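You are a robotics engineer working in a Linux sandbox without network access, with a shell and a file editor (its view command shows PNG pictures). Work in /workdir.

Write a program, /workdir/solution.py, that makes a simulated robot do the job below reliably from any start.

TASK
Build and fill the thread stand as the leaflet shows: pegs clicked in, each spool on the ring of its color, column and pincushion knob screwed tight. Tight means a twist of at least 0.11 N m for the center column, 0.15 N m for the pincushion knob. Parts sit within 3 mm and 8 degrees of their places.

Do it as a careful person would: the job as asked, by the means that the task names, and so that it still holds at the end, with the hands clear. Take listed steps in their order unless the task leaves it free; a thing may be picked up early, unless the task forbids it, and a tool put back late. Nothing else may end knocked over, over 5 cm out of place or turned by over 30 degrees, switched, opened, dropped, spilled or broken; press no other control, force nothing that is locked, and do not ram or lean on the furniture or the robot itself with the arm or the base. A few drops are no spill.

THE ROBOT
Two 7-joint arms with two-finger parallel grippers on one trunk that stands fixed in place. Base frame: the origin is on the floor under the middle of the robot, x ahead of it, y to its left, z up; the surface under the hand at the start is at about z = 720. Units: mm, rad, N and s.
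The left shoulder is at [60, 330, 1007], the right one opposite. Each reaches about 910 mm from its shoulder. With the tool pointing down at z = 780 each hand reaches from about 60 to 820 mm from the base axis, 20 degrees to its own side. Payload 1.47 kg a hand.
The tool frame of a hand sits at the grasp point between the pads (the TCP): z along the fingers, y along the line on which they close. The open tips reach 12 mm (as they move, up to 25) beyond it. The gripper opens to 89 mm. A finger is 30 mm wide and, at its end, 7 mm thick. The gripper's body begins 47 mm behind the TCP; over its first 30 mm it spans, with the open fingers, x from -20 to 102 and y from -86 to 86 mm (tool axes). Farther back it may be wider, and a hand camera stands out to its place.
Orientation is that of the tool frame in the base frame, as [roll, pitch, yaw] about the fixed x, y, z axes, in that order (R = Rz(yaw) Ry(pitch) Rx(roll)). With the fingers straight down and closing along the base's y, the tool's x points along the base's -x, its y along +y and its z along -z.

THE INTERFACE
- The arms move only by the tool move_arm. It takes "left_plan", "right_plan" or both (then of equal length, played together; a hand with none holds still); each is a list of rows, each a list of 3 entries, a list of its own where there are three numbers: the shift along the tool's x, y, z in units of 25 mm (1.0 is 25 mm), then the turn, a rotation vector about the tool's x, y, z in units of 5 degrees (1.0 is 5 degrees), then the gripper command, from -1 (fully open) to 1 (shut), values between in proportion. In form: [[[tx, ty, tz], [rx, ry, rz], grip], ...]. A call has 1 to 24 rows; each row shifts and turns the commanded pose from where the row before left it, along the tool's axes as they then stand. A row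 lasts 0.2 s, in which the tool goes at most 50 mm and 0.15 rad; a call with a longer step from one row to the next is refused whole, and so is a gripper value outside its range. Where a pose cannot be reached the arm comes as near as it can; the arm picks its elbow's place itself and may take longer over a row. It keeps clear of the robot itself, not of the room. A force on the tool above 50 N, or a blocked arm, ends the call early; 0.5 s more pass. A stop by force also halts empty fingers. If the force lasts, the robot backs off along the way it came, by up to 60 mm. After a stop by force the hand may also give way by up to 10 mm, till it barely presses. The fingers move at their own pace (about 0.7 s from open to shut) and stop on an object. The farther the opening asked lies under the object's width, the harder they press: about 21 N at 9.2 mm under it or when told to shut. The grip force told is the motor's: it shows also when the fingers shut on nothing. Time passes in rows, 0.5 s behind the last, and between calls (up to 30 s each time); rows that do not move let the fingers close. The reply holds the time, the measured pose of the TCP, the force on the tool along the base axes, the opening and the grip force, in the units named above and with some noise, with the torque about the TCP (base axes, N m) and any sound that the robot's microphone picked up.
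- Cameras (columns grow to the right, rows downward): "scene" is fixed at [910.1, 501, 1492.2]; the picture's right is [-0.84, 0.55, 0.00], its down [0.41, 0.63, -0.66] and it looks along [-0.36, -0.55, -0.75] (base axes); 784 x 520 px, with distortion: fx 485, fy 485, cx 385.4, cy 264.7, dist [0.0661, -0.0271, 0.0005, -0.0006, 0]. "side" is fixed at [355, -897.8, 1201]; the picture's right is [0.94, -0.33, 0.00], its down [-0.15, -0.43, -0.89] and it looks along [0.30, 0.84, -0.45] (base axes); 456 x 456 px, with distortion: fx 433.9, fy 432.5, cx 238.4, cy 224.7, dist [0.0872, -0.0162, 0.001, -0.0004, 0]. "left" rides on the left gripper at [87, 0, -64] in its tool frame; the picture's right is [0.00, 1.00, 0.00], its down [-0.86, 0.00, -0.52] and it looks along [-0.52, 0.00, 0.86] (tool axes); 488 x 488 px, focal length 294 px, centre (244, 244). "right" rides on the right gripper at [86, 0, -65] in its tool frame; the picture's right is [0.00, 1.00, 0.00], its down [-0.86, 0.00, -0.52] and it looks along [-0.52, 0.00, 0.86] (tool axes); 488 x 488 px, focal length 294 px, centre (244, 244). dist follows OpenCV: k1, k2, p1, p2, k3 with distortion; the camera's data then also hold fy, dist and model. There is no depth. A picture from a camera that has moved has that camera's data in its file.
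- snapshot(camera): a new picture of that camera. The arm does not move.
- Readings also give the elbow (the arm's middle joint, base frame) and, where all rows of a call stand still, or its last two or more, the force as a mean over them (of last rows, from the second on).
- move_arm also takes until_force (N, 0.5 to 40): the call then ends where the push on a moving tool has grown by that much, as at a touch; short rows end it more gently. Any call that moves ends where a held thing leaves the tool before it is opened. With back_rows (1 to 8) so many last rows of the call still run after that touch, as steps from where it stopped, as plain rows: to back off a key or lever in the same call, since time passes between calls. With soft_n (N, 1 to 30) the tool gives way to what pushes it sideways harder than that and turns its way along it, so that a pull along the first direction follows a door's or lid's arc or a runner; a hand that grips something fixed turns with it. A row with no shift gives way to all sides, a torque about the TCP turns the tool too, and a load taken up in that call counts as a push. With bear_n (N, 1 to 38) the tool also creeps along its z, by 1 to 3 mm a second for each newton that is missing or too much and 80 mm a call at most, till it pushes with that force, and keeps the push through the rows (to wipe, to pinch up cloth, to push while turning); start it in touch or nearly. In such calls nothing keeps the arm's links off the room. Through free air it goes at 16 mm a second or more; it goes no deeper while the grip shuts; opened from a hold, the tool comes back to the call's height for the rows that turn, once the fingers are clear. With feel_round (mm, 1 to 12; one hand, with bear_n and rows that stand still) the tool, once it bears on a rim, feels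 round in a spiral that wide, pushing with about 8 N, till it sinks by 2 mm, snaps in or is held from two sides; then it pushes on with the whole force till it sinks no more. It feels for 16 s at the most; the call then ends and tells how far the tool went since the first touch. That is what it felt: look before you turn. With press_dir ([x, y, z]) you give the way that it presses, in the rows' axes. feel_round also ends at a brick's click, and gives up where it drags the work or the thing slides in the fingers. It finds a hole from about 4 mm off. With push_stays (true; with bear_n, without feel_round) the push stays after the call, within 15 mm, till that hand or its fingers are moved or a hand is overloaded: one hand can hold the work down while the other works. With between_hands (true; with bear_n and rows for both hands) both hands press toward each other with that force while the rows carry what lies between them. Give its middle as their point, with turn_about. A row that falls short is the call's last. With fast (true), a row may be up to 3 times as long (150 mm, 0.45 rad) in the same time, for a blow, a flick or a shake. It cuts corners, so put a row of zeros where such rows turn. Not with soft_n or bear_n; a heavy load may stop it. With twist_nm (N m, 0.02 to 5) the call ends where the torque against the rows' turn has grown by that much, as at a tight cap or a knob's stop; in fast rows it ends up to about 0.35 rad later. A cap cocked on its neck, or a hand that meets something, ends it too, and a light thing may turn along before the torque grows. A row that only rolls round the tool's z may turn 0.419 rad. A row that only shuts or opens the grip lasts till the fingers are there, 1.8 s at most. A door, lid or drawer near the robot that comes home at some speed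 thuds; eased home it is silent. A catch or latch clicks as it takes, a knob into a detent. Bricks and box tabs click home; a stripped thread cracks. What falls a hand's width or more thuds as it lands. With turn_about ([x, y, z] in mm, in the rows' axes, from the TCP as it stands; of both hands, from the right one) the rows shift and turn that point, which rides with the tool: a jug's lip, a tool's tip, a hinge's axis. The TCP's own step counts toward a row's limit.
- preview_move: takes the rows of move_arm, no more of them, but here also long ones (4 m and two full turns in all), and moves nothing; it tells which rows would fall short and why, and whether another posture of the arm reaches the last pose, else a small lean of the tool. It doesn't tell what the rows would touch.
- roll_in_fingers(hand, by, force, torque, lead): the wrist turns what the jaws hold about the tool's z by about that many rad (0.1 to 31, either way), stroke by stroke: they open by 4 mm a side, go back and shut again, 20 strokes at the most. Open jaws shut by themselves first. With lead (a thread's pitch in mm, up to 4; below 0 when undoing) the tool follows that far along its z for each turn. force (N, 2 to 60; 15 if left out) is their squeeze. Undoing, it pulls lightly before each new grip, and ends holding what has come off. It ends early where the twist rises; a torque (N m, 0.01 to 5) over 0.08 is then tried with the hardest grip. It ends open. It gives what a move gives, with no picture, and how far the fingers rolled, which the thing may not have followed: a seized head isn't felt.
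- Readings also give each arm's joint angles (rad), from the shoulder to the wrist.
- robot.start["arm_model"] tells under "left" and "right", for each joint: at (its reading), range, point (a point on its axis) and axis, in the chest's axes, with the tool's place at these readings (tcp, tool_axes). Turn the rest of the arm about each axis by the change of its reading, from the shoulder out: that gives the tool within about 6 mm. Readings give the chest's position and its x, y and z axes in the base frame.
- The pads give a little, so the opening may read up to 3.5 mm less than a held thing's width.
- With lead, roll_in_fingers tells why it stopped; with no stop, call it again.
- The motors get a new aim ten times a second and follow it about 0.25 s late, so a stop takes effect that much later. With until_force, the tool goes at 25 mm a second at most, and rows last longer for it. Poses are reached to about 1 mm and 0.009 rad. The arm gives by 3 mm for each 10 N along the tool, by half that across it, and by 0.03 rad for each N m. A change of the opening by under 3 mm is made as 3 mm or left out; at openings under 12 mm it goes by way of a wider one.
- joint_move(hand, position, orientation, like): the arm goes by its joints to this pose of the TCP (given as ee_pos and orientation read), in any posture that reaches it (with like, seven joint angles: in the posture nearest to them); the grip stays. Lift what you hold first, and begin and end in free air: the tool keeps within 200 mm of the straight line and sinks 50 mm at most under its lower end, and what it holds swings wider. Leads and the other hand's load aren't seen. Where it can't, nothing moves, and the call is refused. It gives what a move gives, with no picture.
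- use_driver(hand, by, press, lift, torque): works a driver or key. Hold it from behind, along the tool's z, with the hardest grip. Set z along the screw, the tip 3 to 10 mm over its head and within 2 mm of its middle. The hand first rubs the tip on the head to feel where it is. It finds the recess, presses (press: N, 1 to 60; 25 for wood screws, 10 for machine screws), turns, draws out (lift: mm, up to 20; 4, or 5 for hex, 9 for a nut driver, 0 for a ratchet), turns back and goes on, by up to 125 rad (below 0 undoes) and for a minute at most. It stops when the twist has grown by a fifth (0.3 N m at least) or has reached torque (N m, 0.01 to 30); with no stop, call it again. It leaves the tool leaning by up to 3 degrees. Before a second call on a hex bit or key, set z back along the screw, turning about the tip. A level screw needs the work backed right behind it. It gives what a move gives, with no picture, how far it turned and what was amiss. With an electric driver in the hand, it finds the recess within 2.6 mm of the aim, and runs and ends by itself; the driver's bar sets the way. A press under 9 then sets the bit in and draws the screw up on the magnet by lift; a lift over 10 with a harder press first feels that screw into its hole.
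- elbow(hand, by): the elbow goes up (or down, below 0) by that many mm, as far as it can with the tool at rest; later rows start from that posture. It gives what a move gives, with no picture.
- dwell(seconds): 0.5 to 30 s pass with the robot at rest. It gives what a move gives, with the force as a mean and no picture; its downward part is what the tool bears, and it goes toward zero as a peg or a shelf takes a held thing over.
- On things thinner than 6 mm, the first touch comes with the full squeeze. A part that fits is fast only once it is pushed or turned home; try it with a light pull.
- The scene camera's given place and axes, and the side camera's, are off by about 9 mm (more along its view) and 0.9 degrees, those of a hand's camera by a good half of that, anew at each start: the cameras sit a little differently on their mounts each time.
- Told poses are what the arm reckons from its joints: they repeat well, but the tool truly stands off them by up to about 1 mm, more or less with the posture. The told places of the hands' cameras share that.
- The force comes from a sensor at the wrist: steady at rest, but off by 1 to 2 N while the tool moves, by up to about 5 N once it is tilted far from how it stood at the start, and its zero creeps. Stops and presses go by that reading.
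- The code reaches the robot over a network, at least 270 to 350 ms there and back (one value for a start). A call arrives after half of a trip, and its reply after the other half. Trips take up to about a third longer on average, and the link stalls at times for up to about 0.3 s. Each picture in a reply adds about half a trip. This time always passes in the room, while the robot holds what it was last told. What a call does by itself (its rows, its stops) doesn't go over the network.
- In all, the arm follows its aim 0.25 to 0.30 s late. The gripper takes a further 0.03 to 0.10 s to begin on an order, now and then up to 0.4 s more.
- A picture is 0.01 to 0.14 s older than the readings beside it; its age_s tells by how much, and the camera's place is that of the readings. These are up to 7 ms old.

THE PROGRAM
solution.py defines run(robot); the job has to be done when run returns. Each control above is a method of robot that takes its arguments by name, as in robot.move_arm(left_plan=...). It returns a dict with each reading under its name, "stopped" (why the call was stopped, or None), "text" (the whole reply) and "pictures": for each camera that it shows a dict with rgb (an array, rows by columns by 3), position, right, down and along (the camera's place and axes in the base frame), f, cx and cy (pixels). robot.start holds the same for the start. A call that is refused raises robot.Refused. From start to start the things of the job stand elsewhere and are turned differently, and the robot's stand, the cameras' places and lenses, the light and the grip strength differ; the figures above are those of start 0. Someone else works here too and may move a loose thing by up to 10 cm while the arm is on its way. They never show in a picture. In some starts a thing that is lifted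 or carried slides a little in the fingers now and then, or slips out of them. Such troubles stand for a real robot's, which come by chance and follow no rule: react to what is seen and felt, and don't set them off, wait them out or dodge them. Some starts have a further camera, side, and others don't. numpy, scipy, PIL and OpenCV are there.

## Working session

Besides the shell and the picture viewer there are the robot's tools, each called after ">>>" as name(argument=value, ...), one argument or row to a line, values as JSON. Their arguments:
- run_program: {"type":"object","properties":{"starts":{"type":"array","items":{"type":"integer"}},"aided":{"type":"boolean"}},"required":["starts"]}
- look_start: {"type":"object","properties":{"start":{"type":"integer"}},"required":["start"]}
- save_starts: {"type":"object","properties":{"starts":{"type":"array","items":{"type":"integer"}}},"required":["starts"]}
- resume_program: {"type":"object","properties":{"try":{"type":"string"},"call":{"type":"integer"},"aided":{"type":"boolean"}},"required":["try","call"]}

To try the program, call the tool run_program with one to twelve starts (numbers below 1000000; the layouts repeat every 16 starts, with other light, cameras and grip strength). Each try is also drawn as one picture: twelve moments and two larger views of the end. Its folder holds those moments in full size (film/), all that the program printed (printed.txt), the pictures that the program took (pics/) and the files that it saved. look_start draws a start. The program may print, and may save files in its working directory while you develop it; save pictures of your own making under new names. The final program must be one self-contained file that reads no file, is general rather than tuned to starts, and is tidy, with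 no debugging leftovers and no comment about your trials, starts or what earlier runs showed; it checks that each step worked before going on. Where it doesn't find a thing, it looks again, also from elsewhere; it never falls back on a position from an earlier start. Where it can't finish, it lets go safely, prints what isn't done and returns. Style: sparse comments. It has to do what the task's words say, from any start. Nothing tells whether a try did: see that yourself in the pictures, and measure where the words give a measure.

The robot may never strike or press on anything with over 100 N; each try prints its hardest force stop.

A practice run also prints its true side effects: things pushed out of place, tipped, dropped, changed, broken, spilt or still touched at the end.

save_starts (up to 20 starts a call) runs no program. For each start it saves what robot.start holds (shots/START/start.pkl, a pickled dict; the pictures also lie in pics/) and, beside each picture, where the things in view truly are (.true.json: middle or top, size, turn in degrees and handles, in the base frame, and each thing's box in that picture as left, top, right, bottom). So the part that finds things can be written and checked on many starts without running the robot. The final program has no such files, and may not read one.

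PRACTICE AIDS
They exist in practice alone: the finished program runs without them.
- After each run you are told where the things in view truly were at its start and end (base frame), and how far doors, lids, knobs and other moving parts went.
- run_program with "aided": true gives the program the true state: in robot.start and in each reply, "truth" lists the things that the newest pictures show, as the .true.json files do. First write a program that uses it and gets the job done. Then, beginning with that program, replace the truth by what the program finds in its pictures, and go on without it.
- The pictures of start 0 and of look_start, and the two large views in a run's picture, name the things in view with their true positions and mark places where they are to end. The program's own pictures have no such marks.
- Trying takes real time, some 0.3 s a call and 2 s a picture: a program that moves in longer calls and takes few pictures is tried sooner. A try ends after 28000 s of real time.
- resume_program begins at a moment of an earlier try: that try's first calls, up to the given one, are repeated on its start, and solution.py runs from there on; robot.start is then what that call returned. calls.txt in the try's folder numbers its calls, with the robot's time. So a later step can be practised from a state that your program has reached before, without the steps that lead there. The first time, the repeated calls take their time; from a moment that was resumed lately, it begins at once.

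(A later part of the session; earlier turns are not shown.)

```bash
cd /workdir && cat src/g_job.py
```

```text
# ---------------------------------------------------------------- handling loose parts

EASY_POSTURE = [0.3, 0.0, -0.2, 2.0, 0.0, 1.1]
SMALL_PITCHES = [[0], [-5, 5], [-10, 10], [-15, 15], [-21, 21]]
WIDE_PITCHES = [[-28, 28, -36, 36], [-45, 45, 55, 62, 70, 78], [85]]
LYING_PITCHES = [[-90, 90], [-78, 78, -102, 102], [-65, 65, -115, 115], [-50, 50, -130, 130]]
PROBE_RADII = [1.3, 2.3, 1.8]
LEVEL_TILT, LEANING = 0.05, 0.7


class Handler:
    """Finds parts, picks them up and sets them down, with one arm at work at a time."""

    def __init__(self, robot):
        self.robot = robot
        self.arms = [Arm(robot, "right"), Arm(robot, "left")]
        self.world = self.plan = None

    # ---- moving about

    @staticmethod
    def home(arm):
        return arm.facing([500, 560 * arm.side, 920], 1.5)

    def park(self, arm):
        if np.linalg.norm(arm.pose.p - self.home(arm).p) > 30:
            self.travel(arm, self.home(arm))

    def make_way(self, arm):
        for other in self.arms:
            if other is not arm:
                self.park(other)

    def take_up_posture(self, arm, pose):
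        angles = Rotation.from_matrix(pose.R).as_euler("xyz")
        try:
            arm.read(self.robot.joint_move(hand=arm.name, position=pose.p.tolist(), orientation=angles.tolist(),
                                           like=EASY_POSTURE + [arm.winding(pose) - 3.0]))
        except self.robot.Refused:
            log("joint_move refused")  # dbg
            arm.go(pose)

    def untangle(self, arm):
        """Goes up and home, into a posture that leaves all joints room."""
        log("untangle", arm.joints)  # dbg
        arm.move(arm.drawn_in(arm.aim.shifted(UP * max(975 - arm.aim.p[2], 0))))
        self.take_up_posture(arm, self.home(arm))

    def travel(self, arm, goal, opening=None):
        for _ in range(2):
            held, width = arm.held and arm.held.model, max(arm.width, opening or 0)
            waypoints = route(arm, Room(self.world, arm.held), arm.aim, goal, width, held, arm.hold)
            if arm.move(*waypoints, opening=opening, shift=CARRY_SHIFT if held else ROW_SHIFT, rest=1):
                return
            if arm.reply["stopped"]:
                break
            self.untangle(arm)
        raise arm.setback()

    # ---- looking

    @staticmethod
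    def survey_poses(arm, turn):
        spots = [(470, 430), (660, 400), (660, 110), (470, 110)]
        if turn % 2:
            return [arm.drawn_in(arm.facing([x + 30, (y - 60) * arm.side, 950], 1.7)) for x, y in spots]
        return [arm.facing([x, y * arm.side, 985], 0.35, -0.15 * (x > 600)) for x, y in spots]

    def get_bearings(self):
        """Calibrates both hands on the base and maps the table."""
        for arm in self.arms:
            self.take_up_posture(arm, self.survey_poses(arm, 0)[0])
        seen, base = [], None
        for arm in self.arms:
            views, (arm.mount, found) = self.first_look(arm)
            shift = (base or found).p - found.p
            arm.align(shift if np.linalg.norm(shift) < 6 else shift * UP)
            base = found.shifted(arm.lens_offset)
            log("mount", arm.mount.round(4), found.p.round(2), found.yaw, arm.lens_offset.round(2), arm.offset.round(2))  # dbg
            for view in views:
                view.told = view.told.shifted(arm.lens_offset)
                view.correct(arm.mount)
            seen += views
            arm.go(self.home(arm))
        world = self.world = World(base, seen)
        world.holders = [pose for pose, _ in world.search(RACKED_PEG, seen, world.things(), 6)]
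        world.parts = [Part(PEG, pose) for pose in world.holders + [None] * (6 - len(world.holders))]
        world.parts += [Part(model) for model in [*SPOOLS.values(), KNOB, COLUMN, TIER] + [BOBBIN] * 4]
        self.find_missing(seen)

    def first_look(self, arm):
        """Views of the arm's side of the table, and the camera's calibration."""
        for turn in range(4):
            with suppress(Setback):
                shots = []
                for pose in self.survey_poses(arm, turn):
                    arm.go(pose, opening=FULL_OPEN, rest=1)
                    shots.append(arm.snapshot())
                arm.white = mat_shade([picture["rgb"] for picture, _ in shots])
                views = [View(*shot, arm.mount, arm.white) for shot in shots if arm.white is not None]
                for view in views: log_view(arm, view)  # dbg
                result = self.calibrate(arm, views)
                if result:
                    return views, result
            self.untangle(arm)
        raise Trouble("the base isn't to be seen")

    @staticmethod
    def calibrate(arm, views):
        """Looks at the base from several sides, then feels its height with the fingertips."""
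        z = TABLE_GUESS + MAT_THICKNESS
        sights = [spot_rings(view, z + BASE_HEIGHT) for view in views]
        base, rings = max(sights, key=lambda sight: len(sight[1]), default=(None, {}))
        if not rings:
            return None
        views = list(views)
        for distance, winding, pitch in [(190, 0.35, -0.3), (230, 1.0, 0), (190, 1.7, 0), (200, 2.4, 0.1),
                                         (190, 3.1, 0.35)]:
            pose = arm.facing(base.p, winding, pitch)
            pose = pose.shifted(BASE_HEIGHT * UP - pose.R @ (LENS + distance * CAMERA.axis))
            arm.go(arm.drawn_in(pose.shifted(UP * max(base.p[2] + 115 - pose.p[2], 0))), rest=1)
            views.append(arm.look())
        result, high = calibrate(views, z, felt=False), arm.aim.p[2] + 70
        if result:
            base, tip = result[1], BASE_HEIGHT + tip_reach(0)
            over = arm.facing(base.p + (tip + 9) * UP, np.pi / 2)
            over = over.shifted(-36 * heading(arm.bearing(over)))
            arm.go(over.shifted(40 * UP), opening=0)
            z = arm.feel(over, over.p[2] - 16, 4.5) - tip + np.mean(arm.lens_gaps, 0)[2]
            log("felt", round(z, 2), base.p.round(2), result[0].round(4))  # dbg
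            result = calibrate(views, z, felt=True) if abs(z - base.p[2]) < 5 else None
        arm.go(arm.drawn_in(arm.aim.shifted(UP * (high - arm.aim.p[2]))), opening=FULL_OPEN)
        return result

    def find_missing(self, views, near=None, radius=130):
        for model in dict.fromkeys(part.model for part in self.world.parts if part.pose is None):
            missing = [part for part in self.world.parts if part.pose is None and part.model is model]
            found = self.world.search(model, views, self.world.things(), len(missing), near, radius)
            for part, (pose, _) in zip(missing, found):
                part.pose, part.inspected = pose, False
                tricky = part.misses or min(abs(pose.tilt - tilt) for tilt in rest_tilts(model)) > 0.1
                part.views = tuple(closest_views(views, part.centre, 2)) if tricky and near is not None else ()
                log("found", part.name, pose(model.middle).round(1), round(np.degrees(pose.tilt)), round(_, 2))  # dbg

    def survey(self, turn):
        views = []
        for arm in self.arms:
            self.make_way(arm)
            for pose in self.survey_poses(arm, turn):
                self.travel(arm, pose, FULL_OPEN)
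                views.append(arm.look())
        self.find_missing(views)

    def look_at(self, arm, point, like, earlier=(), opening=None, distance=125):
        """A view of the point with the tool turned much like the given pose, from a side not seen from yet."""
        room, held = Room(self.world, arm.held).around(point, 450), arm.held and arm.held.model
        width = max(arm.width if opening is None else opening, 0)
        sights = [unit(view.camera.p - point) for view in earlier]
        others = [thing for thing in self.world.things(arm.held) if np.linalg.norm(thing[1].local(point)[:2]) > 5]
        options = []
        for turn, pitch, x, back in itertools.product((0, 0.6, -0.6, 1.3, -1.3, 2.2, -2.2), (0, 0.25, -0.25, 0.5, -0.5),
                                                      (75, 45, 15), (0, 35, 80)):
            R = rot(UP * turn) @ like.R @ rot([0, pitch, 0])
            pose = Pose(point - R @ [x, 0, LENS[2] + distance + back], R)
            sight = unit(pose(LENS) - point)
            cost = 0.5 * abs(turn) + 1.5 * abs(pitch) + back / 100 + 1.5 * between(sight, UP) * (not sights)
            cost += sum(5 * max(0.55 - between(sight, other), 0) for other in sights)
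            if R[2, 2] < -0.6 and sight[2] > 0.6 and arm.reaches(pose) and (x > 40 or not held):
                options.append((cost, pose))
        for in_the_way, (_, pose) in itertools.product((others, []), sorted(options, key=lambda option: option[0])):
            if room.clearance(pose, width, held, arm.hold) > 9 and not any(
                    model.hides(at.local(point[None]), at.local(pose(LENS)))[0] for model, at in in_the_way):
                self.travel(arm, pose, opening)
                return arm.look()
        raise Setback("there is no place to look from")

    def look_round(self, arm, point, views, distance):
        """Adds two views of a place from new sides."""
        like = arm.facing(point, np.clip(arm.winding(arm.pose), 0.8, 5))
        for _ in range(2):
            views.append(self.look_at(arm, point, like, views, FULL_OPEN, distance))
        return views

    def look_for(self, part, arm, spot):
        """Searches round the spot for a part that has gone astray."""
        part.pose, views = None, []
        point = np.r_[spot[:2], self.world.ground(spot) + 10]
        for distance, radius in ((200, 130), (250, 220)):
            if part.pose is None:
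                self.find_missing(self.look_round(arm, point, views, distance), point, radius)

    def confirm(self, part, arm, views):
        """Measures the part in close views, or else searches for it."""
        if not self.measure(part, views):
            spot = self.world.forget(part)
            self.find_missing(views[-1:], spot)
            if part.pose is None:
                self.look_for(part, arm, spot)
            raise Setback(f"the {part.name} wasn't where it had been seen")

    def measure(self, part, views):
        """Updates a loose part from close views, the newest last. False if it isn't near where it was."""
        model, others, holder = part.model, self.world.things(part), self.world.holder_of(part.pose)
        if model is PEG and holder:
            others = [thing for thing in others if thing[1] is not holder]
            pose, score = track(RACKED_PEG, part.pose, views, [5, 5, 0.3, 0.006, 0.006, 0.1], others, grid(5))
        else:
            pose, score = self.world.settle(model, part.pose, views, others)
            if model is KNOB or score < 0.45:
                pose, score = max([(pose, score)] + self.world.search(model, views, others, 1, part.centre, 5),
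                                  key=lambda hit: hit[1])
        newest = match(model, pose, views[-1:], others=others)[0]
        log("measure", part.name, pose(model.middle).round(1), "moved", (pose(model.middle) - part.centre).round(1), "tilt", round(np.degrees(pose.tilt), 1), round(score, 2), round(newest, 2))  # dbg
        if not convincing(model, pose, min(score, newest), seen_before=True):
            return False
        part.pose, part.inspected = pose, True
        return True

    # ---- picking up

    def ways(self, part, goal, depth):
        """Plans that take the part to the goal, and plans that put it where it is easier to take."""
        def standing_up(loose):
            return plans(self.arms, room, loose, stands, SMALL_PITCHES + WIDE_PITCHES, 10)

        model, room = part.model, Room(self.world, part)
        tilt = min(pose.tilt for pose in either_way_up(part))
        pitches = SMALL_PITCHES[:1 if model in (COLUMN, KNOB) else 4 if model.kind == "bobbin" else 5]
        direct = ((plan, True) for plan in plans(self.arms, room, part, [goal], pitches, 12, depth + 5))
        if tilt < (0.3 if model is TIER else LEVEL_TILT if part.inspected else 0.12):
            yield from direct
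        spots = free_spots(self.world, part, self.arms, goal.p)
        stands = self.world.empty_holders() if model is PEG else [standing(spot, part.pose.yaw) for spot in spots]
        yield from ((plan, False) for plan in standing_up(part))
        if tilt < 0.5:
            yield from direct
            return
        if model is BOBBIN:
            # A bobbin on its rim is too short to be stood up in the fingers, but it falls flat when let go half way.
            rests = [grounded(model, LEANING, turn).shifted(spot) for spot in spots[:2] for turn in range(0, 360, 40)]
        else:
            lying = rest_poses(model)[1:]
            rests = (pose.shifted(spot) for spot in spots for pose in lying[::len(lying) // 6])
            rests = list(itertools.islice((rest for rest in rests if any(standing_up(Part(model, rest)))), 6))
        yield from ((plan, False) for plan in plans(self.arms, room, part, rests, LYING_PITCHES, 7))

    def choose(self, parts, goal, depth):
        untangled = []
        for part in parts:
            for plan, final in self.ways(part, goal, depth) if len(part.misses) < 3 else ():
                arm, course = plan.arm, (plan.pick.shifted(60 * UP), plan.pick, plan.place.shifted(30 * UP), plan.place)
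                self.make_way(arm)
                log("plan", part.name, arm.name, "final" * final, "pitch", round(np.degrees(plan.grasp.pitch)), "w", plan.grasp.zone.width, "corner" * bool(plan.grasp.zone.corner), "depth", round(plan.grasp.depth, 1), "open", plan.opening, arm.coords(plan.pick).round(1), arm.coords(plan.place).round(1))  # dbg
                feasible = abs(arm.joints[2]) < 1.3 and arm.could(*course)
                if not feasible and arm not in untangled:
                    untangled.append(arm)
                    self.untangle(arm)
                if feasible or arm.could(*course):
                    self.plan = plan
                    return part, final
        self.free_up(parts[0])
        raise Setback(f"the {parts[0].name} couldn't be gripped where it was")

    def free_up(self, part):
        """Looks closer at a part that no grasp suits; if that was done, nudges it into the open."""
        if not part.inspected:
            arm = min(self.arms, key=lambda arm: np.linalg.norm(part.centre - arm.shoulder))
            self.make_way(arm)
            return self.confirm(part, arm, self.look_round(arm, part.centre, [], 140))
        arm, pose, way, on_top = next(nudges(self.arms, self.world, part), [None] * 4)
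        if arm is None:
            raise Trouble(f"there is no way to take the {part.name}")
        log("nudge", part.name, arm.name, "on top" * on_top, arm.coords(pose).round(1), way.round())  # dbg
        part.misses = ()
        self.make_way(arm)
        self.travel(arm, pose.shifted(30 * UP), 0)
        arm.feel(pose.shifted(12 * UP), pose.p[2] - 6 * on_top, 0)
        if on_top:
< truncated lines 279-439 >
....radians(15)), rod)
    return [
        Seat("center column", COLUMN, standing(UP * BASE_HEIGHT), STUD_TOP - BASE_HEIGHT),
        *[Seat(f"peg at {color}", PEG, standing(at - UP * PEG_DEPTH), PEG_DEPTH) for color, at in RINGS.items()],
        *[Seat(f"{color} spool", SPOOLS[color], standing(at), PEG.height - PEG_DEPTH) for color, at in RINGS.items()],
        tier,
        *[Seat(f"bobbin {i + 1}", BOBBIN, standing(at), PIN_TOP - DISC, tier) for i, at in enumerate(PINS)],
        Seat("pincushion knob", KNOB, standing(UP * HUB_TOP), rod - HUB_TOP, tier),
    ]


class Builder(Handler):
    """Brings each part to its seat and makes it fast there."""

    def seat_pose(self, seat):
        return (seat.carrier.part.pose if seat.carrier else self.world.base) @ seat.offset

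    def locate(self, model, pose, views, reach):
        """The pose of the base or the tier, which may have been pushed or turned; None if the views don't show it."""
        arm = self.plan.arm
        others = [thing for thing in self.world.things(arm.held) if thing[1] is not pose]
        others += [(arm.held.model, arm.pose @ arm.hold)] if arm.held else []
        found, score = track(model, pose, views, LEVEL, others, grid(3))
        for radius, enough in ((6, 0.55), (reach, 0.35)):
            if score < enough:
                shifts, turns = grid(radius, 1 + radius / 60), np.arange(-0.5, 0.5, 0.04)
                wider = track(model, pose, views, LEVEL, others, shifts, turns)
                log("wider", radius, round(score, 2), round(wider[1], 2))  # dbg
                found, score = max((found, score), wider, key=lambda hit: hit[1])
        log("carrier", model.kind, found.p.round(1), round(np.degrees(found.yaw), 1), round(score, 2))  # dbg
        return standing([*found.p[:2], pose.p[2]], found.yaw) if score > 0.3 else None

    def measure_base(self, views):
        pose = self.locate(BASE, self.world.base, views, 105)
        if pose:
            self.world.move_base(pose)
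        return bool(pose)

    def measure_tier(self, tier, views):
        pose = self.locate(TIER, tier.pose, views, 12)
        if pose:
            tier.pose = pose
            for part in self.world.parts:
                if part.seat and part.seat.carrier:
                    part.pose = self.seat_pose(part.seat)
        return bool(pose)

    def measure_carrier(self, seat, views):
        if not seat.carrier:
            return self.measure_base(views)
        tier = seat.carrier.part
        return self.measure_tier(tier, views) or self.measure_base(views) and self.measure_tier(tier, views)

    def aim_at(self, seat, winding):
        plan = self.plan
        plan.goal = self.seat_pose(seat)
        room = Room(self.world, plan.arm.held).around(plan.goal.p)
        plan.place = best_place(plan.arm, room, seat.model, plan.goal, plan.grasp, winding, seat.depth + 5)[1]
        if plan.place is None:
            raise Setback("the stand has moved out of this grasp's reach")

    def line_up(self, seat):
        """Brings the held part just over the mouth of its seat."""
        plan, mouth = self.plan, UP * seat.depth
        arm, views = plan.arm, []
        if seat.model in THREADED:
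            self.aim_at(seat, 3 + 1.7 * arm.side)
        for _ in range(3):
            views.append(self.look_at(arm, self.seat_pose(seat)(mouth), plan.place, views))
            if self.measure_carrier(seat, views[-1:]):
                break
        else:
            raise Setback("the stand isn't where it was")
        views = views[-1:]
        if np.linalg.norm(self.seat_pose(seat).p - plan.goal.p) > 8:
            self.aim_at(seat, arm.winding(plan.place))
        self.check_hold(views[0])
        self.travel(arm, self.placing(self.seat_pose(seat), plan.place).shifted(mouth + 11 * UP))
        self.check_hold()
        if not self.measure_carrier(seat, views + [arm.look()]):
            raise Setback("the stand has moved")
        plan.goal = self.seat_pose(seat)
        plan.place = self.placing(plan.goal, plan.place)
        shifted = abs(arm.hold.p[0]) > 3.5 or abs(arm.width - plan.grip_width) > 0.25
        if seat.model in THREADED and (shifted or between(plan.place.axis, -UP) > 0.04):
            raise Setback(f"the {seat.name} sits askew in the fingers")

    def slide_on(self, seat, radius):
        """Lowers the held part into its seat, feeling for the way in; False if there was none."""
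        arm, place, model = self.plan.arm, self.plan.place, seat.model
        over, floor, mouth = place.shifted((seat.depth + 5) * UP), place.p[2] - 3, place.p[2] + seat.depth
        if model is KNOB:
            # The knob drops only a little way onto the rod, so the rod's tip is felt first, beside the hole.
            tip = arm.feel(over.shifted(6 * over.R[:, 1] + 3 * UP), floor, 3)
            log("tip", round(tip - mouth, 1))  # dbg
            mouth, over = max(tip, mouth - 1), over.shifted(UP * max(tip - mouth, 0))
            arm.go(arm.aim.shifted(5 * UP))
        drop = {KNOB: 1.8, PEG: 2.5}.get(model, 3.5)
        entered = arm.probe(over, floor, mouth, drop, radius, 0 if model is BOBBIN else 4.5)
        if entered and model not in (*THREADED, PEG):
            for force in (0, 4.5, 4.5):
                if arm.pose.p[2] > place.p[2] + 2.5:
                    arm.sink(arm.pose, floor)
                    arm.push(force, arm.pose.p)
                    arm.ease()
            entered = arm.pose.p[2] < place.p[2] + seat.depth / 2
        log("at", (arm.pose.p - place.p).round(1), round(arm.load, 1))  # dbg
        if not entered:
            if abs(mouth - arm.pose.p[2]) < 20:
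                arm.hold = arm.hold.shifted((place.p[2] + seat.depth - arm.pose.p[2]) * UP @ arm.pose.R)
            arm.go(arm.aim.shifted(UP * (max(mouth - arm.pose.p[2], 0) + 12)))
        return entered

    def screw(self, part, seat):
        """Turns the part on in strokes, pressing the base onto the mat so that it doesn't turn along."""
        plan, snug = self.plan, False
        arm, axis = plan.arm, (plan.arm.pose(plan.arm.hold.p) + plan.goal.p) / 2
        for _ in range(20):
            arm.push(7 if snug else 4.5, arm.pose.p)
            if snug and self.tighten(TWISTS[seat.model]):
                return
            height = arm.pose.p[2]
            snug = not snug and not arm.screw_stroke(axis, 0.06)
            if arm.held and arm.pose.p[2] > height + 0.45:
                arm.ease()
                arm.wind_back()
                arm.go(arm.aim.shifted(UP * (seat.depth + 12)), shift=6)
                raise Setback(f"the {seat.name} rides up instead of taking the thread")
            arm.held, part.pose = None, plan.goal
            axis = self.regrip(part, seat)
        raise Trouble(f"the {seat.name} doesn't come tight")

    def regrip(self, part, seat):
        """Lets go, winds the wrist back and takes the part anew on the stand's axis, which shifts with each stroke."""
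        plan, arm = self.plan, self.plan.arm
        drift = np.clip((arm.pose.p - plan.goal.p) * [1, 1, 0] / 2, -1.5, 1.5)
        arm.move(arm.aim.shifted(SAG * max(arm.load, 0) * UP - drift), rest=1)
        arm.grip(plan.grasp.zone.width + 20)
        arm.wind_back()
        views, start = [arm.look()], arm.aim
        while not self.measure_base(views[-1:]):
            if len(views) > 2:
                raise Trouble("the stand isn't where it was")
            views.append(self.look_at(arm, self.world.base.p + 100 * UP, start, views, None, 160))
        if seat.carrier:
            self.measure_tier(seat.carrier.part, views[-1:])
        part.pose = self.seat_pose(seat)
        axis = np.r_[(part.pose.p + self.world.base.p)[:2] / 2, plan.place.p[2] + 2]
        grasp = tool_pose([*axis, arm.coords(start)[3], 0, 0])
        lifts = (np.arange(-1, seat.depth + 3)[:, None, None] * UP + grid(2)).reshape(-1, 3)
        if seat.model is COLUMN or match(KNOB, part.pose, views[-1:], lifts).max() > 0.2:
            if np.linalg.norm((axis - arm.pose.p)[:2]) > 8:
                self.travel(arm, grasp.shifted(45 * UP))
            arm.go(grasp, rest=1)
            arm.tare()
            arm.grip(0)
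        if not self.holding():
            self.let_go(max(arm.width, plan.opening), 45 * UP)
            self.look_for(part, arm, axis)
            raise Setback(f"the {seat.name} has come off")
        return axis

    def tighten(self, twist):
        arm = self.plan.arm
        for _ in range(7):
            if arm.twist > twist - 0.015:
                break
            arm.roll(np.clip((twist - arm.twist) / 0.7, 0.04, 0.2), 0.07)
        log("twist", round(arm.twist, 2), round(arm.load, 1))  # dbg
        return arm.twist > ENOUGH_TWIST

    def square_tier(self, seat):
        """Turns the tier, which is loose on its rod, back to its place by the bobbin in the fingers."""
        arm, tier = self.plan.arm, seat.carrier.part
        turn = UP * wrap(self.seat_pose(seat.carrier).yaw - tier.pose.yaw)
        if abs(turn[2]) > 0.03:
            log("square", np.degrees(turn[2]).round(1))  # dbg
            arm.go(arm.aim.turned(turn, tier.pose.p), shift=2, rest=1)
            tier.pose = tier.pose.turned(turn, tier.pose.p)

    def draw_near(self):
        """Slides the base a little toward the shoulder if the knob's seat would be out of easy reach."""
        arm = self.plan.arm
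        excess = arm.stretch(arm.facing(self.world.base.p + KNOB_GRASP_HEIGHT * UP, 1.5)) - MAX_STRETCH + 4
        if excess > 0:
            shift = -excess * heading(arm.bearing(arm.pose))
            arm.move(arm.aim.shifted(shift), shift=3, rest=1)
            self.world.move_base(self.world.base.shifted(shift))

    def press_in(self, top):
        """Presses on a peg's top with the shut fingers; True if it clicks or is down already."""
        arm, clicks = self.plan.arm, self.plan.arm.clicks
        over = arm.aim.shifted(top + 16 * UP - arm.aim(UP * tip_reach(0)))
        arm.go(over, opening=0, rest=3)
        excess = arm.feel(over, over.p[2] - 20, 26) - over.p[2] + 16
        log("pressed", round(excess, 1), arm.clicks - clicks)  # dbg
        arm.go(over.shifted(12 * UP), opening=30, rest=2)
        return arm.clicks > clicks or -2.5 < excess < 1

    def seated(self, part, seat):
        """Looks whether the part sits in its seat, from a second and third side if in doubt."""
        arm, model = self.plan.arm, seat.model
        views = [arm.look()]
        for more in (True, True, False):
            self.measure_carrier(seat, views)
            goal = self.seat_pose(seat)
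            part.pose, score = track(model, goal, views, [0.5, 0.5, 2, 0.005, 0.005, 0.1], self.world.things(part),
                                     np.arange(-1, seat.depth + 3)[:, None] * UP)
            turn = wrap(part.pose.yaw - goal.yaw) * (model is TIER)
            log("placed", seat.name, (part.pose.p - goal.p).round(1), round(np.degrees(turn), 1), round(score, 2))  # dbg
            x, y, z = part.pose.p - goal.p
            if score > 0.3 and np.hypot(x, y) < 2.5 and z < (2.5 if model in THREADED else 4.5) and abs(turn) < 0.09:
                return True
            if more:
                with suppress(Setback):
                    views.append(self.look_at(arm, goal(UP * max(model.height, seat.depth)), arm.aim, views, 60))
        return False

    def fit(self, part, seat):
        plan, model = self.plan, seat.model
        arm, clicks = plan.arm, plan.arm.clicks
        for radius in PROBE_RADII:
            self.line_up(seat)
            if self.slide_on(seat, radius):
                break
        else:
            raise Setback(f"the {part.name} doesn't go on")
        if model in THREADED:
            self.screw(part, seat)
        elif model is PEG and arm.clicks == clicks:
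            arm.push(11, plan.place.p)
            log("pushed", (arm.pose.p - plan.place.p).round(1), round(arm.load, 1), arm.clicks - clicks)  # dbg
        arm.ease()
        if model is COLUMN:
            self.draw_near()
        elif model is BOBBIN:
            self.square_tier(seat)
        part.pose = self.seat_pose(seat)
        top = part.pose(UP * model.height)
        self.let_go(release_opening(plan.grasp.zone), UP * (top - arm.pose(UP * tip_reach(arm.width)) + 25))
        if not (arm.clicks > clicks or self.press_in(top) if model is PEG else self.seated(part, seat)):
            if model in THREADED:
                raise Trouble(f"the {seat.name} is tight, but not down")
            self.look_for(part, arm, top)
            raise Setback(f"the {part.name} isn't in its place")
        part.pose, part.seat, seat.part = self.seat_pose(seat), seat, part

    def candidates(self, seat):
        """The loose parts that suit the seat, the handiest first."""
        loose = [part for part in self.world.parts if part.model is seat.model and not part.seat]
        for turn in range(1, 4):
            if any(part.pose for part in loose):
                side = (self.seat_pose(seat).p - self.world.base.p)[1]
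                offsets = {part: (part.centre - self.world.base.p)[1] for part in loose if part.pose}
                in_the_way = [part for part in offsets if self.world.ground(part.centre, 10) > self.world.mat_z + 1]
                return in_the_way[:1] or sorted(
                    offsets, key=lambda part: (len(part.misses), offsets[part] * side < 0, abs(offsets[part])))
            self.survey(turn)
        raise Trouble(f"no {loose[0].name} is to be found")

    def fill(self, seat):
        for _ in range(20):
            try:
                self.free_hand()
                part, final = self.choose(self.candidates(seat), self.seat_pose(seat), seat.depth)
                self.pick(part, final)
                if final:
                    self.fit(part, seat)
                    return
                self.set_down(self.plan.goal, self.plan.place)
            except Setback as setback:
                print(f"{seat.name}: {setback}")
                log("SETBACK", setback)  # dbg
        raise Trouble("it failed too often")

    def clear_hands(self):
        for arm in self.arms:
            try:
                self.free_hand()
                arm.grip(max(arm.width + 6, 13))
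                self.park(arm) if self.world else arm.go(self.home(arm))
            except Setback as setback:
                print(setback)


def run(robot):
    builder, seats = Builder(robot), leaflet_steps()
    try:
        builder.get_bearings()
        for seat in seats:
            log("=====", seat.name)  # dbg
            if dev_skip(seat): continue  # dbg
            builder.fill(seat)
    except (Trouble, Setback, robot.Refused) as trouble:
        print(f"Stopped: {trouble}.")
        log_error()  # dbg
    except Exception: log_error()  # dbg
    builder.clear_hands()
    undone = [seat.name for seat in seats if not seat.part]
    print("Not done: " + ", ".join(undone) if undone else "The thread stand is built and filled.")
```

```bash
cd /workdir && sed -n 275,442p src/g_job.py
```

```text
        self.make_way(arm)
        self.travel(arm, pose.shifted(30 * UP), 0)
        arm.feel(pose.shifted(12 * UP), pose.p[2] - 6 * on_top, 0)
        if on_top:
            arm.push(4, pose.p)
        arm.move(arm.aim.shifted(way), shift=4, until_force=14 if on_top else 8)
        arm.go(arm.aim.shifted(35 * UP))
        self.look_for(part, arm, part.centre + way)

    def pick(self, part, final):
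        plan = self.plan
        arm, zone = plan.arm, plan.grasp.zone
        part.pose, presumed_level = plan.start, final and not part.inspected and part.model is not TIER
        point = part.pose(UP * zone.height)
        like = plan.pick if plan.pick.axis[2] < -0.8 else plan.pick.turned(0.5 * swing(plan.pick.axis, -UP), point)
        earlier, part.views = part.views, ()
        views = [*earlier, self.look_at(arm, point, like, earlier, max(plan.opening, 60))]
        self.follow(part, views)
        dip = ((plan.pick(UP * tip_reach(zone.width)) - part.pose(part.model.hull)) @ plan.pick.axis).max()
        back, room = -plan.pick.axis * min(dip + 6, 40), Room(self.world, part)
        # The fingers stay as far out of the picture as the neighbours allow.
        wide = max(itertools.takewhile(lambda opening: room.clearance(plan.pick.shifted(back), opening) > 5,
                                       np.linspace(plan.opening, arm.opening, 6)), default=plan.opening)
        if wide < arm.opening:
            log("narrow", round(wide))  # dbg
            arm.grip(wide)
        self.travel(arm, plan.pick.shifted(back - 6 * plan.pick.axis))
        self.follow(part, views + [arm.look()], presumed_level)
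        arm.go(plan.pick.shifted(back), opening=plan.opening, rest=3)
        # The fingers would ride up over a lying peg or rod unless they go right down to the ground.
        grazing = zone.width < 10 and plan.grasp.depth < 4
        ending = [plan.pick.shifted(2 * UP), plan.pick.shifted(-3 * UP)] if grazing else [plan.pick]
        if not arm.move(*ending, until_force=3 if grazing else 6):
            log("early touch", arm.pose.local(plan.pick.p).round(1))  # dbg
            if arm.pose.p[2] - plan.pick.p[2] > 2.3:
                self.give_up_pick(part)
            arm.go(arm.pose if grazing else arm.pose.shifted(-1.5 * arm.pose.axis))
        arm.grip(0)
        log("gripped", arm.width, arm.pose.local(part.pose(UP * zone.height)).round(1))  # dbg
        if not self.holding():
            self.give_up_pick(part)
        hold = arm.pose.inverse() @ part.pose
        gripped = hold(UP * zone.height)
        arm.hold = hold.turned(swing(hold.axis, unit(hold.axis * [1, 0, 1])), gripped).shifted([0, -gripped[1], 0])
        arm.held, part.misses = part, ()
        spindle = part.pose.local(Room(self.world, part).points)
        lift = 8 + spindle[(np.hypot(*spindle[:, :2].T) < 5) & (spindle[:, 2] < 70), 2].max(initial=16)
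        arm.move(arm.aim.shifted(UP * lift), shift=12)
        plan.grip_width = arm.width
        if not self.holding():
            raise Setback(f"the {part.name} slipped out")

    def follow(self, part, views, level=False):
        """Fits the pick to where the views show the part."""
        plan, model = self.plan, part.model
        self.confirm(part, plan.arm, views)
        moved = np.linalg.norm(part.centre - plan.start(model.middle))
        if between(part.pose.axis, plan.start.axis) > 0.07 or moved > 12 or level and part.pose.tilt > LEVEL_TILT:
            part.views, part.inspected = (tuple(views[-3:]), True) if moved < 6 else ((), False)
            raise Setback(f"the {part.name} lay otherwise than it had seemed")
        frame = plan.start if model is TIER else part.pose
        spin = (frame.inverse() @ plan.pick @ plan.grasp.tool(0).inverse()).yaw
        plan.start, plan.pick = part.pose, part.pose @ plan.grasp.tool(spin)
        lacking = 0.9 - Room(self.world, part).headroom(plan.pick, plan.grasp.zone.width)
        plan.pick = plan.pick.shifted(-plan.pick.axis * max(lacking, 0))

    def give_up_pick(self, part):
        part.misses += (self.plan.pick,)
        self.let_go(self.plan.opening, -40 * self.plan.pick.axis)
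        if len(part.misses) % 2 == 0:
            self.look_for(part, self.plan.arm, self.world.forget(part))
        raise Setback(f"the fingers missed the {part.name}")

    def holding(self):
        return 0.7 * self.plan.grasp.zone.width < self.plan.arm.width < self.plan.grasp.zone.width + 3

    def check_hold(self, view=None):
        """Checks that the part is still held. The view shows whether it has slid, but for a peg, which it hides."""
        arm = self.plan.arm
        if not self.holding():
            raise Setback(f"the {arm.held.name} slipped out")
        if view is None or arm.held.model is PEG:
            return
        model, views = arm.held.model, [view.from_tool()]
        still = refine(model, arm.hold, views, [0.4, 0.15, 0.4, 0.003, 0.006, 0.02])
        slides = (np.arange(2, 26)[:, None, None] * (-UP @ arm.pose.R * [1, 0, 1]) + grid(1)).reshape(-1, 3)
        slid, score = track(model, arm.hold, views, [1, 0.2, 2, 0.003, 0.06, 0.02], (), slides)
        log("in hand", (still.p - arm.hold.p).round(1), (still.axis - arm.hold.axis).round(3), match(model, still, views).round(2), "slid", (slid.p - arm.hold.p).round(1), (slid.axis - arm.hold.axis).round(2), round(score, 2))  # dbg
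        far = np.linalg.norm(slid(model.middle) - still(model.middle)) > 2 or between(slid.axis, still.axis) > 0.07
        arm.hold = slid if far and score > max(match(model, still, views)[0] + 0.15, 0.5) else still

    # ---- setting down

    def placing(self, goal, place):
        """The tool pose near the given one that puts the held part at the goal."""
        arm = self.plan.arm
        held = place @ arm.hold
        place = place.turned(swing(held.axis, goal.axis), held.p)
        if arm.held.model is TIER:
            place = place.turned(UP * wrap(goal.yaw - held.yaw, np.pi / 2), held.p)
        return place.shifted(goal.p - held.p)

    def let_go(self, opening, way):
        arm = self.plan.arm
        arm.grip(opening)
        arm.held = arm.hold = None
        arm.move(arm.aim.shifted(way), shift=20, rest=1)

    def set_down(self, goal, place):
        arm, zone = self.plan.arm, self.plan.grasp.zone
        part = arm.held
        depth = HOLDER.height if self.world.holder_of(goal) else 0
        self.travel(arm, self.placing(goal, place).shifted((depth + 22) * UP))
        self.check_hold(arm.look())
        place = self.placing(goal, place)
        over = place.shifted((depth + 6) * UP)
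        if not depth:
            arm.go(over, rest=1)
            arm.sink(over, place.p[2] - 6)
        elif not any(arm.probe(over, place.p[2] - 6, place.p[2] + depth, 5, radius, 0) for radius in PROBE_RADII):
            raise Setback("the peg doesn't go into its holder")
        log("set down", (arm.pose.p - place.p).round(1))  # dbg
        if abs(goal.tilt - LEANING) < 0.01:
            goal = standing([*goal(part.model.middle)[:2], self.world.ground(goal.p)])
        part.pose, part.inspected = goal.shifted((arm.pose.p - place.p) * [1, 1, 0]), False
        self.let_go(release_opening(zone) + 4, 40 * UP)

    def free_hand(self):
        """Puts back what a setback has left in the hand, or looks for it if it has fallen."""
        arm = self.plan and self.plan.arm
        if arm and arm.held:
            arm.move(rest=3)
            if self.holding():
                self.set_down(self.plan.start, self.plan.pick)
            else:
                part, back = arm.held, (arm.came_from - arm.pose.p) * [1, 1, 0]
                spot = arm.pose(arm.hold(part.model.middle)) + unit(back) * min(np.linalg.norm(back), 55)
                part.pose = None
                self.let_go(self.plan.opening, 20 * UP)
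                self.look_for(part, arm, spot)


# ---------------------------------------------------------------- building the stand

THREADED = (COLUMN, KNOB)
TWISTS, ENOUGH_TWIST = {COLUMN: 0.25, KNOB: 0.21}, 0.18  # the column gets more, so that it stays put under the knob
LEVEL = [4, 4, 0.1, 1e-4, 1e-4, 0.1]
KNOB_GRASP_HEIGHT = 136.0


@dataclass(eq=False)
class Seat:
    """Where a part belongs: a pose on the base or the tier, which it reaches by sliding down over some depth."""
    name: str
    model: Model
    offset: Pose
    depth: float
    carrier: object = None
    part: Part = None


def leaflet_steps():
    shoulder = BASE_HEIGHT + COLUMN_SHOULDER
    rod = COLUMN.height - COLUMN_SHOULDER
    tier = Seat("bobbin tier", TIER, standing(UP * shoulder, np.radians(15)), rod)
    return [
        Seat("center column", COLUMN, standing(UP * BASE_HEIGHT), STUD_TOP - BASE_HEIGHT),
        *[Seat(f"peg at {color}", PEG, standing(at - UP * PEG_DEPTH), PEG_DEPTH) for color, at in RINGS.items()],
```

```bash
cd /workdir && cat src/f_plan.py
```

```text
# ---------------------------------------------------------------- grasps and paths

@dataclass
class Zone:
    """A stretch of a part's axis that the pads can hold, and where along it and how deep they best do so.

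    A lying peg is also pinched with a corner of the pads, which lets the tool lean without meeting the ground.
    """
    low: float
    high: float
    width: float
    height: float
    depth: float
    corner: float = 0.0


ZONES = {
    "column": [Zone(27, 66, 24, 52, 12), Zone(68, 93, 6, 84, 8)],
    "peg": [Zone(20, 66, 7, 54, 9), Zone(55, 59.5, 7, 57, 1.8, 13.2), Zone(55, 59.5, 7, 57, 1.8, -13.2)],
    "spool": [Zone(0, 44, 30, 32, 12)],
    "tier": [Zone(DISC, HUB_TOP, 23.8, 12, 4.2)],
    "bobbin": [Zone(0, 11.5, 20.6, 6, 4.2)],
    "knob": [Zone(17, 27, 42.6, 22, 10)],
}
SPINS = np.radians(np.arange(0, 360, 10))
BETWEEN_PINS = np.radians([45, 135, 225, 315])


@dataclass
class Grasp:
    zone: Zone
    pitch: float
    depth: float

    def tool(self, spin):
        """The tool's pose in the part's frame."""
        R = rot(UP * spin) @ DOWN @ rot([0, self.pitch, 0])
        # A short part is held near the pads' lower corner, where they reach farthest down its side.
        short = self.zone.high < 12 or self.zone.high - self.zone.low < 15 and abs(self.pitch) < 0.7
        aside = self.zone.corner or np.clip(-35 * self.pitch, -7, 7) * short
        return Pose(UP * self.zone.height - R @ [aside, 0, tip_reach(self.zone.width) - self.depth], R)

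    def contact(self):
        """The length of the part's axis that lies between the pads."""
        x, _, z = self.tool(0).local(np.arange(self.zone.low, self.zone.high, 0.5)[:, None] * UP).T
        return 0.5 * ((np.abs(x) < 14) & (z < tip_reach(self.zone.width) - min(2, self.zone.width / 7))).sum()


@dataclass
class Plan:
    arm: Arm
    grasp: Grasp
    start: Pose
    pick: Pose
    opening: float
    goal: Pose
    place: Pose
    grip_width: float = 0.0


class Room:
    """Tells how much space the gripper has."""

    def __init__(self, world, *left_out):
        self.world = world
        self.points = np.vstack([pose(model.cloud) for model, pose in world.things(*left_out)] + [world.leaflet_points])

    def around(self, point, radius=330):
        nearby = copy.copy(self)
        nearby.points = self.points[np.linalg.norm(self.points - point, axis=1) < radius]
        return nearby

    def gaps(self, pose, opening, margin=1.0, points=None):
        boxes = np.vstack([finger_boxes(opening)[:4] + np.outer([-1, 1], [margin, margin, 0]),
                           BODY_BOXES + np.array([[-4], [4]])])
        q = pose.local(self.points if points is None else points)
        q[:, 1] = np.abs(q[:, 1])
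        q = q[((q > boxes[:, 0].min(0) - 25) & (q < boxes[:, 1].max(0) + 25)).all(1)][:, None]
        outside = np.maximum(np.maximum(boxes[:, 0] - q, q - boxes[:, 1]), 0)
        return np.r_[np.sqrt((outside ** 2).sum(-1).min(1, initial=625)), 25]

    def headroom(self, pose, opening):
        fingers, body = pose(corners(finger_boxes(opening))), pose(corners(BODY_BOXES))
        fingers = np.linspace(fingers[:, :4], fingers[:, 4:], 6)
        return min((fingers[..., 2] - self.world.ground(fingers, 3)).min(), body[..., 2].min() - self.world.mat_z - 8)

    def clearance(self, pose, opening, held=None, hold=None):
        gap = min(self.gaps(pose, opening).min(), self.headroom(pose, opening))
        if held:
            x, y, z = (pose @ hold).local(self.points).T
            beside, beyond = np.hypot(x, y) - held.radius, np.maximum(-z, z - held.height)
            gap = min(gap, np.hypot(np.maximum(beside, 0), np.maximum(beyond, 0)).min(initial=25),
                      (pose @ hold)(held.cloud)[:, 2].min() - self.world.mat_z)
        return gap

    def crowding(self, pose, opening, shut, ways, own):
        """A cost that grows as things come close to the gripper at and on its ways to the pose; inf at a clash."""
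        if min(self.headroom(pose, opening), self.clearance(pose, shut)) < 0.9:
            return np.inf
        cost = 0
        for shift in [np.zeros(3)] + [way * distance for way in ways for distance in (12, 26, 45)]:
            gaps = self.gaps(pose.shifted(shift), opening)
            if gaps.min() < 1 or self.gaps(pose.shifted(shift), opening, 0, own).min() < 0.9:
                return np.inf
            cost = max(cost, np.exp(-gaps.min() / 6) + 0.2 * np.log1p(np.exp(-gaps / 4).sum()))
        return cost


def release_opening(zone):
    return max(zone.width + 7, 13)


def spins_for(model):
    return BETWEEN_PINS if model is TIER else SPINS


def best_pick(arm, room, part, start, grasp):
    """The cost, tool pose and opening of the best way to take a part with this grasp."""
    best, own = (np.inf, None, None), start(part.model.cloud)
    steepest = -0.65 if grasp.zone.corner else -0.45
    for spin in spins_for(part.model):
        pose = start @ grasp.tool(spin)
        if pose.axis[2] > steepest or not (arm.reaches(pose) and arm.reaches(pose.shifted(20 * UP))):
            continue
        for spare in (14, 9, 6):
            opening = max(grasp.zone.width + spare, 12.5)
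            cost = room.crowding(pose, opening, grasp.zone.width, [-pose.axis, UP], own)
            cost += 2 / spare + 0.04 * abs(arm.winding(pose) - 2) + 2 * abs(pose.R[2, 1]) * (start.tilt > 0.5)
            cost += sum(np.linalg.norm(pose(LENS) - miss(LENS)) < 40 for miss in part.misses)
            if cost < best[0]:
                best = cost, pose, opening
    return best


def best_place(arm, room, model, goal, grasp, winding, lift):
    best, own = (np.inf, None), goal(model.cloud)
    limit = FULL_STRETCH if model in (COLUMN, KNOB) else MAX_STRETCH
    for spin in spins_for(model):
        pose = goal @ grasp.tool(spin)
        if abs(pose.R[2, 1]) < 0.1 and pose.axis[2] < -0.05 and arm.reaches(pose.shifted(lift * UP), limit):
            cost = room.crowding(pose, release_opening(grasp.zone), grasp.zone.width, [UP], own)
            cost += 0.05 * abs(arm.winding(pose) - winding) + max(arm.stretch(pose) - 600, 0) / 200
            if cost < best[0]:
                best = cost, pose
    return best


def either_way_up(part):
    """The poses that the part can be taken to have, as some have two like ends. A lying one has its x on top."""
    poses = [part.pose]
    if part.model.kind in ("spool", "peg", "bobbin"):
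        poses.append(part.pose @ Pose(UP * part.model.height, DOWN))
    poses = [pose for pose in poses if pose.tilt < max(2, min(each.tilt for each in poses) + 0.01)]
    return [pose @ standing([0, 0, 0], np.arctan2(pose.R[2, 1], pose.R[2, 0]) * (pose.tilt > 0.5)) for pose in poses]


def plans(arms, room, part, goals, pitches, least_contact, lift=25.0):
    """Ways to carry the part to one of the goals with one grasp, the likeliest first."""
    model = part.model
    near_start, near_goals = room.around(part.centre), [room.around(goal.p) for goal in goals]
    for group in pitches:
        options = []
        for arm, zone, pitch, start in itertools.product(arms, ZONES[model.kind], group, either_way_up(part)):
            if zone.corner and start.tilt < 0.5:
                continue
            for depth in np.arange(zone.depth, -5, -max(zone.depth / 8, 0.8)):
                grasp = Grasp(zone, np.radians(pitch), depth)
                if grasp.contact() < min(least_contact, (zone.high - zone.low) * least_contact / 25):
                    break
                pick_cost, pick, opening = best_pick(arm, near_start, part, start, grasp)
                if pick is None:
                    continue
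                places = [(*best_place(arm, near, model, goal, grasp, arm.winding(pick), lift), goal)
                          for goal, near in zip(goals, near_goals)]
                cost, place, goal = min(places, default=(0, None, None),
                                        key=lambda option: option[0] + np.linalg.norm(option[2].p - start.p) / 2000)
                if place is not None:
                    cost += pick_cost + 4 / grasp.contact() + 0.7 * (zone is not ZONES[model.kind][0])
                    cost += max(arm.stretch(pick) - 560, 0) / 300
                    cost += 5 * max(between(place.axis, -UP) - 0.8, 0) * (model is PEG)
                    options.append((cost, Plan(arm, grasp, start, pick, opening, goal, place)))
                    break
        yield from (plan for _, plan in sorted(options, key=lambda option: option[0]))


def free_spots(world, part, arms, seat):
    """Roomy places on the mat from where a hand can take the part to its seat."""
    def distances(arm, points):
        return np.linalg.norm((points - arm.shoulder)[..., :2], axis=-1)

    points = Room(world, part).points[::3, :2]
    spots = world.mat(grid(460, 20))
    finishers = [arm for arm in arms if distances(arm, seat) < max(690, min(distances(a, seat) for a in arms) + 1)]
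    spots = spots[(world.inside_mat(spots) > part.model.radius + 8)
                  & np.any([distances(arm, spots) < 680 for arm in finishers], 0)]
    space = np.linalg.norm(spots[:, None, :2] - points, axis=-1).min(1) - part.model.radius
    nearest = min(arms, key=lambda arm: distances(arm, part.centre))
    merit = np.minimum(space, 70) - np.abs(spots[:, 1] - seat[1]) / 12 - np.maximum(distances(nearest, spots) - 660, 0)
    chosen = []
    for i in np.argsort(-merit):
        if space[i] > 4 and len(chosen) < 4 and all(np.linalg.norm(spots[i] - spot) > 55 for spot in chosen):
            chosen.append(spots[i])
    return chosen


def nudges(arms, world, part):
    """Arms, poses of the shut fingers behind the part or else on top of it, and ways to move it into the open."""
    room, cloud = Room(world, part).around(part.centre), part.pose(part.model.cloud)
    bottom = max(cloud[:, 2].min(), world.table_z + MAT_THICKNESS * (world.inside_mat(part.centre) > 0))
    top = cloud[np.linalg.norm((cloud - part.centre)[:, :2], axis=1) < 15, 2].max()
    beside = room.around(part.centre, 130).points
    beside = beside[beside[:, 2] > bottom + 2, :2]

    def merit(way):
        path = cloud[::1 + len(cloud) // 30, :2] + np.outer([0.3, 0.6, 1], way[:2])[:, None]
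        gaps = np.linalg.norm(path[:, :, None] - beside, axis=-1).min((1, 2), initial=40)
        end = part.centre + way
        beyond = min(np.linalg.norm((end - arm.shoulder)[:2]) for arm in arms) - 690
        return gaps.sum() + min(world.inside_mat(end), 30) - 2 * max(beyond, 0) - world.ground(end)

    def behind(pose, way):
        poses = [pose.shifted(-back * unit(way)) for back in range(int(part.model.size) + 35, -10, -3)]
        return next((a for a, b in zip(poses, poses[1:]) if room.gaps(b, 0, 0, cloud).min() < 2), None)

    ways = sorted((45 * heading(angle) for angle in SPINS[::2]), key=merit, reverse=True)[:7]
    for on_top, way, pitch, arm in itertools.product((False, True), ways, (0, 0.25, -0.25, 0.5, -0.5, 0.75), arms):
        across, options = np.cross(UP, unit(way)), []
        asides = grid(1) * 4 if on_top else np.outer([0, -0.3, 0.3], across) * np.ptp(cloud @ across)
        for winding, aside in itertools.product(np.arange(0.5, 5.6, 0.2), asides):
            tip = np.r_[part.centre[:2], top if on_top else bottom + 2.5] + aside
            pose = arm.facing(tip, winding, pitch)
            pose = pose.shifted(tip - pose([-15 * np.sign(pitch), 0, tip_reach(0)]))
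            pose = pose if on_top else behind(pose, way)
            if pose and all(arm.reaches(each) and room.clearance(each, 0) > 1.5
                            for each in map(pose.shifted, (0 * UP, 15 * UP, 30 * UP, way / 2, way))):
                options.append((min(room.gaps(pose, 0).min(), 6) - np.linalg.norm(aside) / 4, pose))
        if options:
            yield arm, max(options, key=lambda option: option[0])[1], way, on_top


def route(arm, room, start, goal, opening, held=None, hold=None):
    """Waypoints from the start to the goal that keep clear of things and within reach."""
    ends = [min(room.clearance(pose, opening, held, hold) - 0.5, 14) for pose in (start, goal)]

    def at(pose, z, back):
        return arm.drawn_in(Pose(np.r_[min(pose.p[0], max(pose.p[0] - back, 520)), pose.p[1], z], pose.R))

    def shortfall(waypoints):
        worst = 0
        for pose in arm.steps(start, waypoints, 18, 0.15)[1:]:
            wanted = min(14, *(gap + 0.15 * np.linalg.norm(pose.p - end.p) for gap, end in zip(ends, (start, goal))))
            worst = max(worst, wanted - room.clearance(pose, opening, held, hold), arm.stretch(pose) - FULL_STRETCH - 1)
            if worst > 15:
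                break
        return worst

    top, tried = max(start.p[2], goal.p[2]), []
    levels = [[end.p[2], end.p[2] + 30, *(top + rise for rise in (0, 30, 65, 110, 160))] for end in (start, goal)]
    heights = sorted(itertools.product(*levels), key=sum)
    options = [[at(start, first, back), at(goal, second, back), goal]
               for back in (0, 60, 130) for first, second in dict.fromkeys(heights) if max(first, second) < 1030]
    options = [[goal]] + options + [
        [at(start, start.p[2] + 30, 0), at(start, z, 130), at(goal, z, 130), at(goal, goal.p[2] + 30, 0), goal]
        for z in (top + 50, 960)]
    for waypoints in options:
        tried.append((shortfall(waypoints), waypoints))
        if tried[-1][0] <= 0:
            break
    log("route", round(min(option[0] for option in tried), 1), len(tried), arm.coords(goal).round(2))  # dbg
    return min(tried, key=lambda option: option[0])[1]
```

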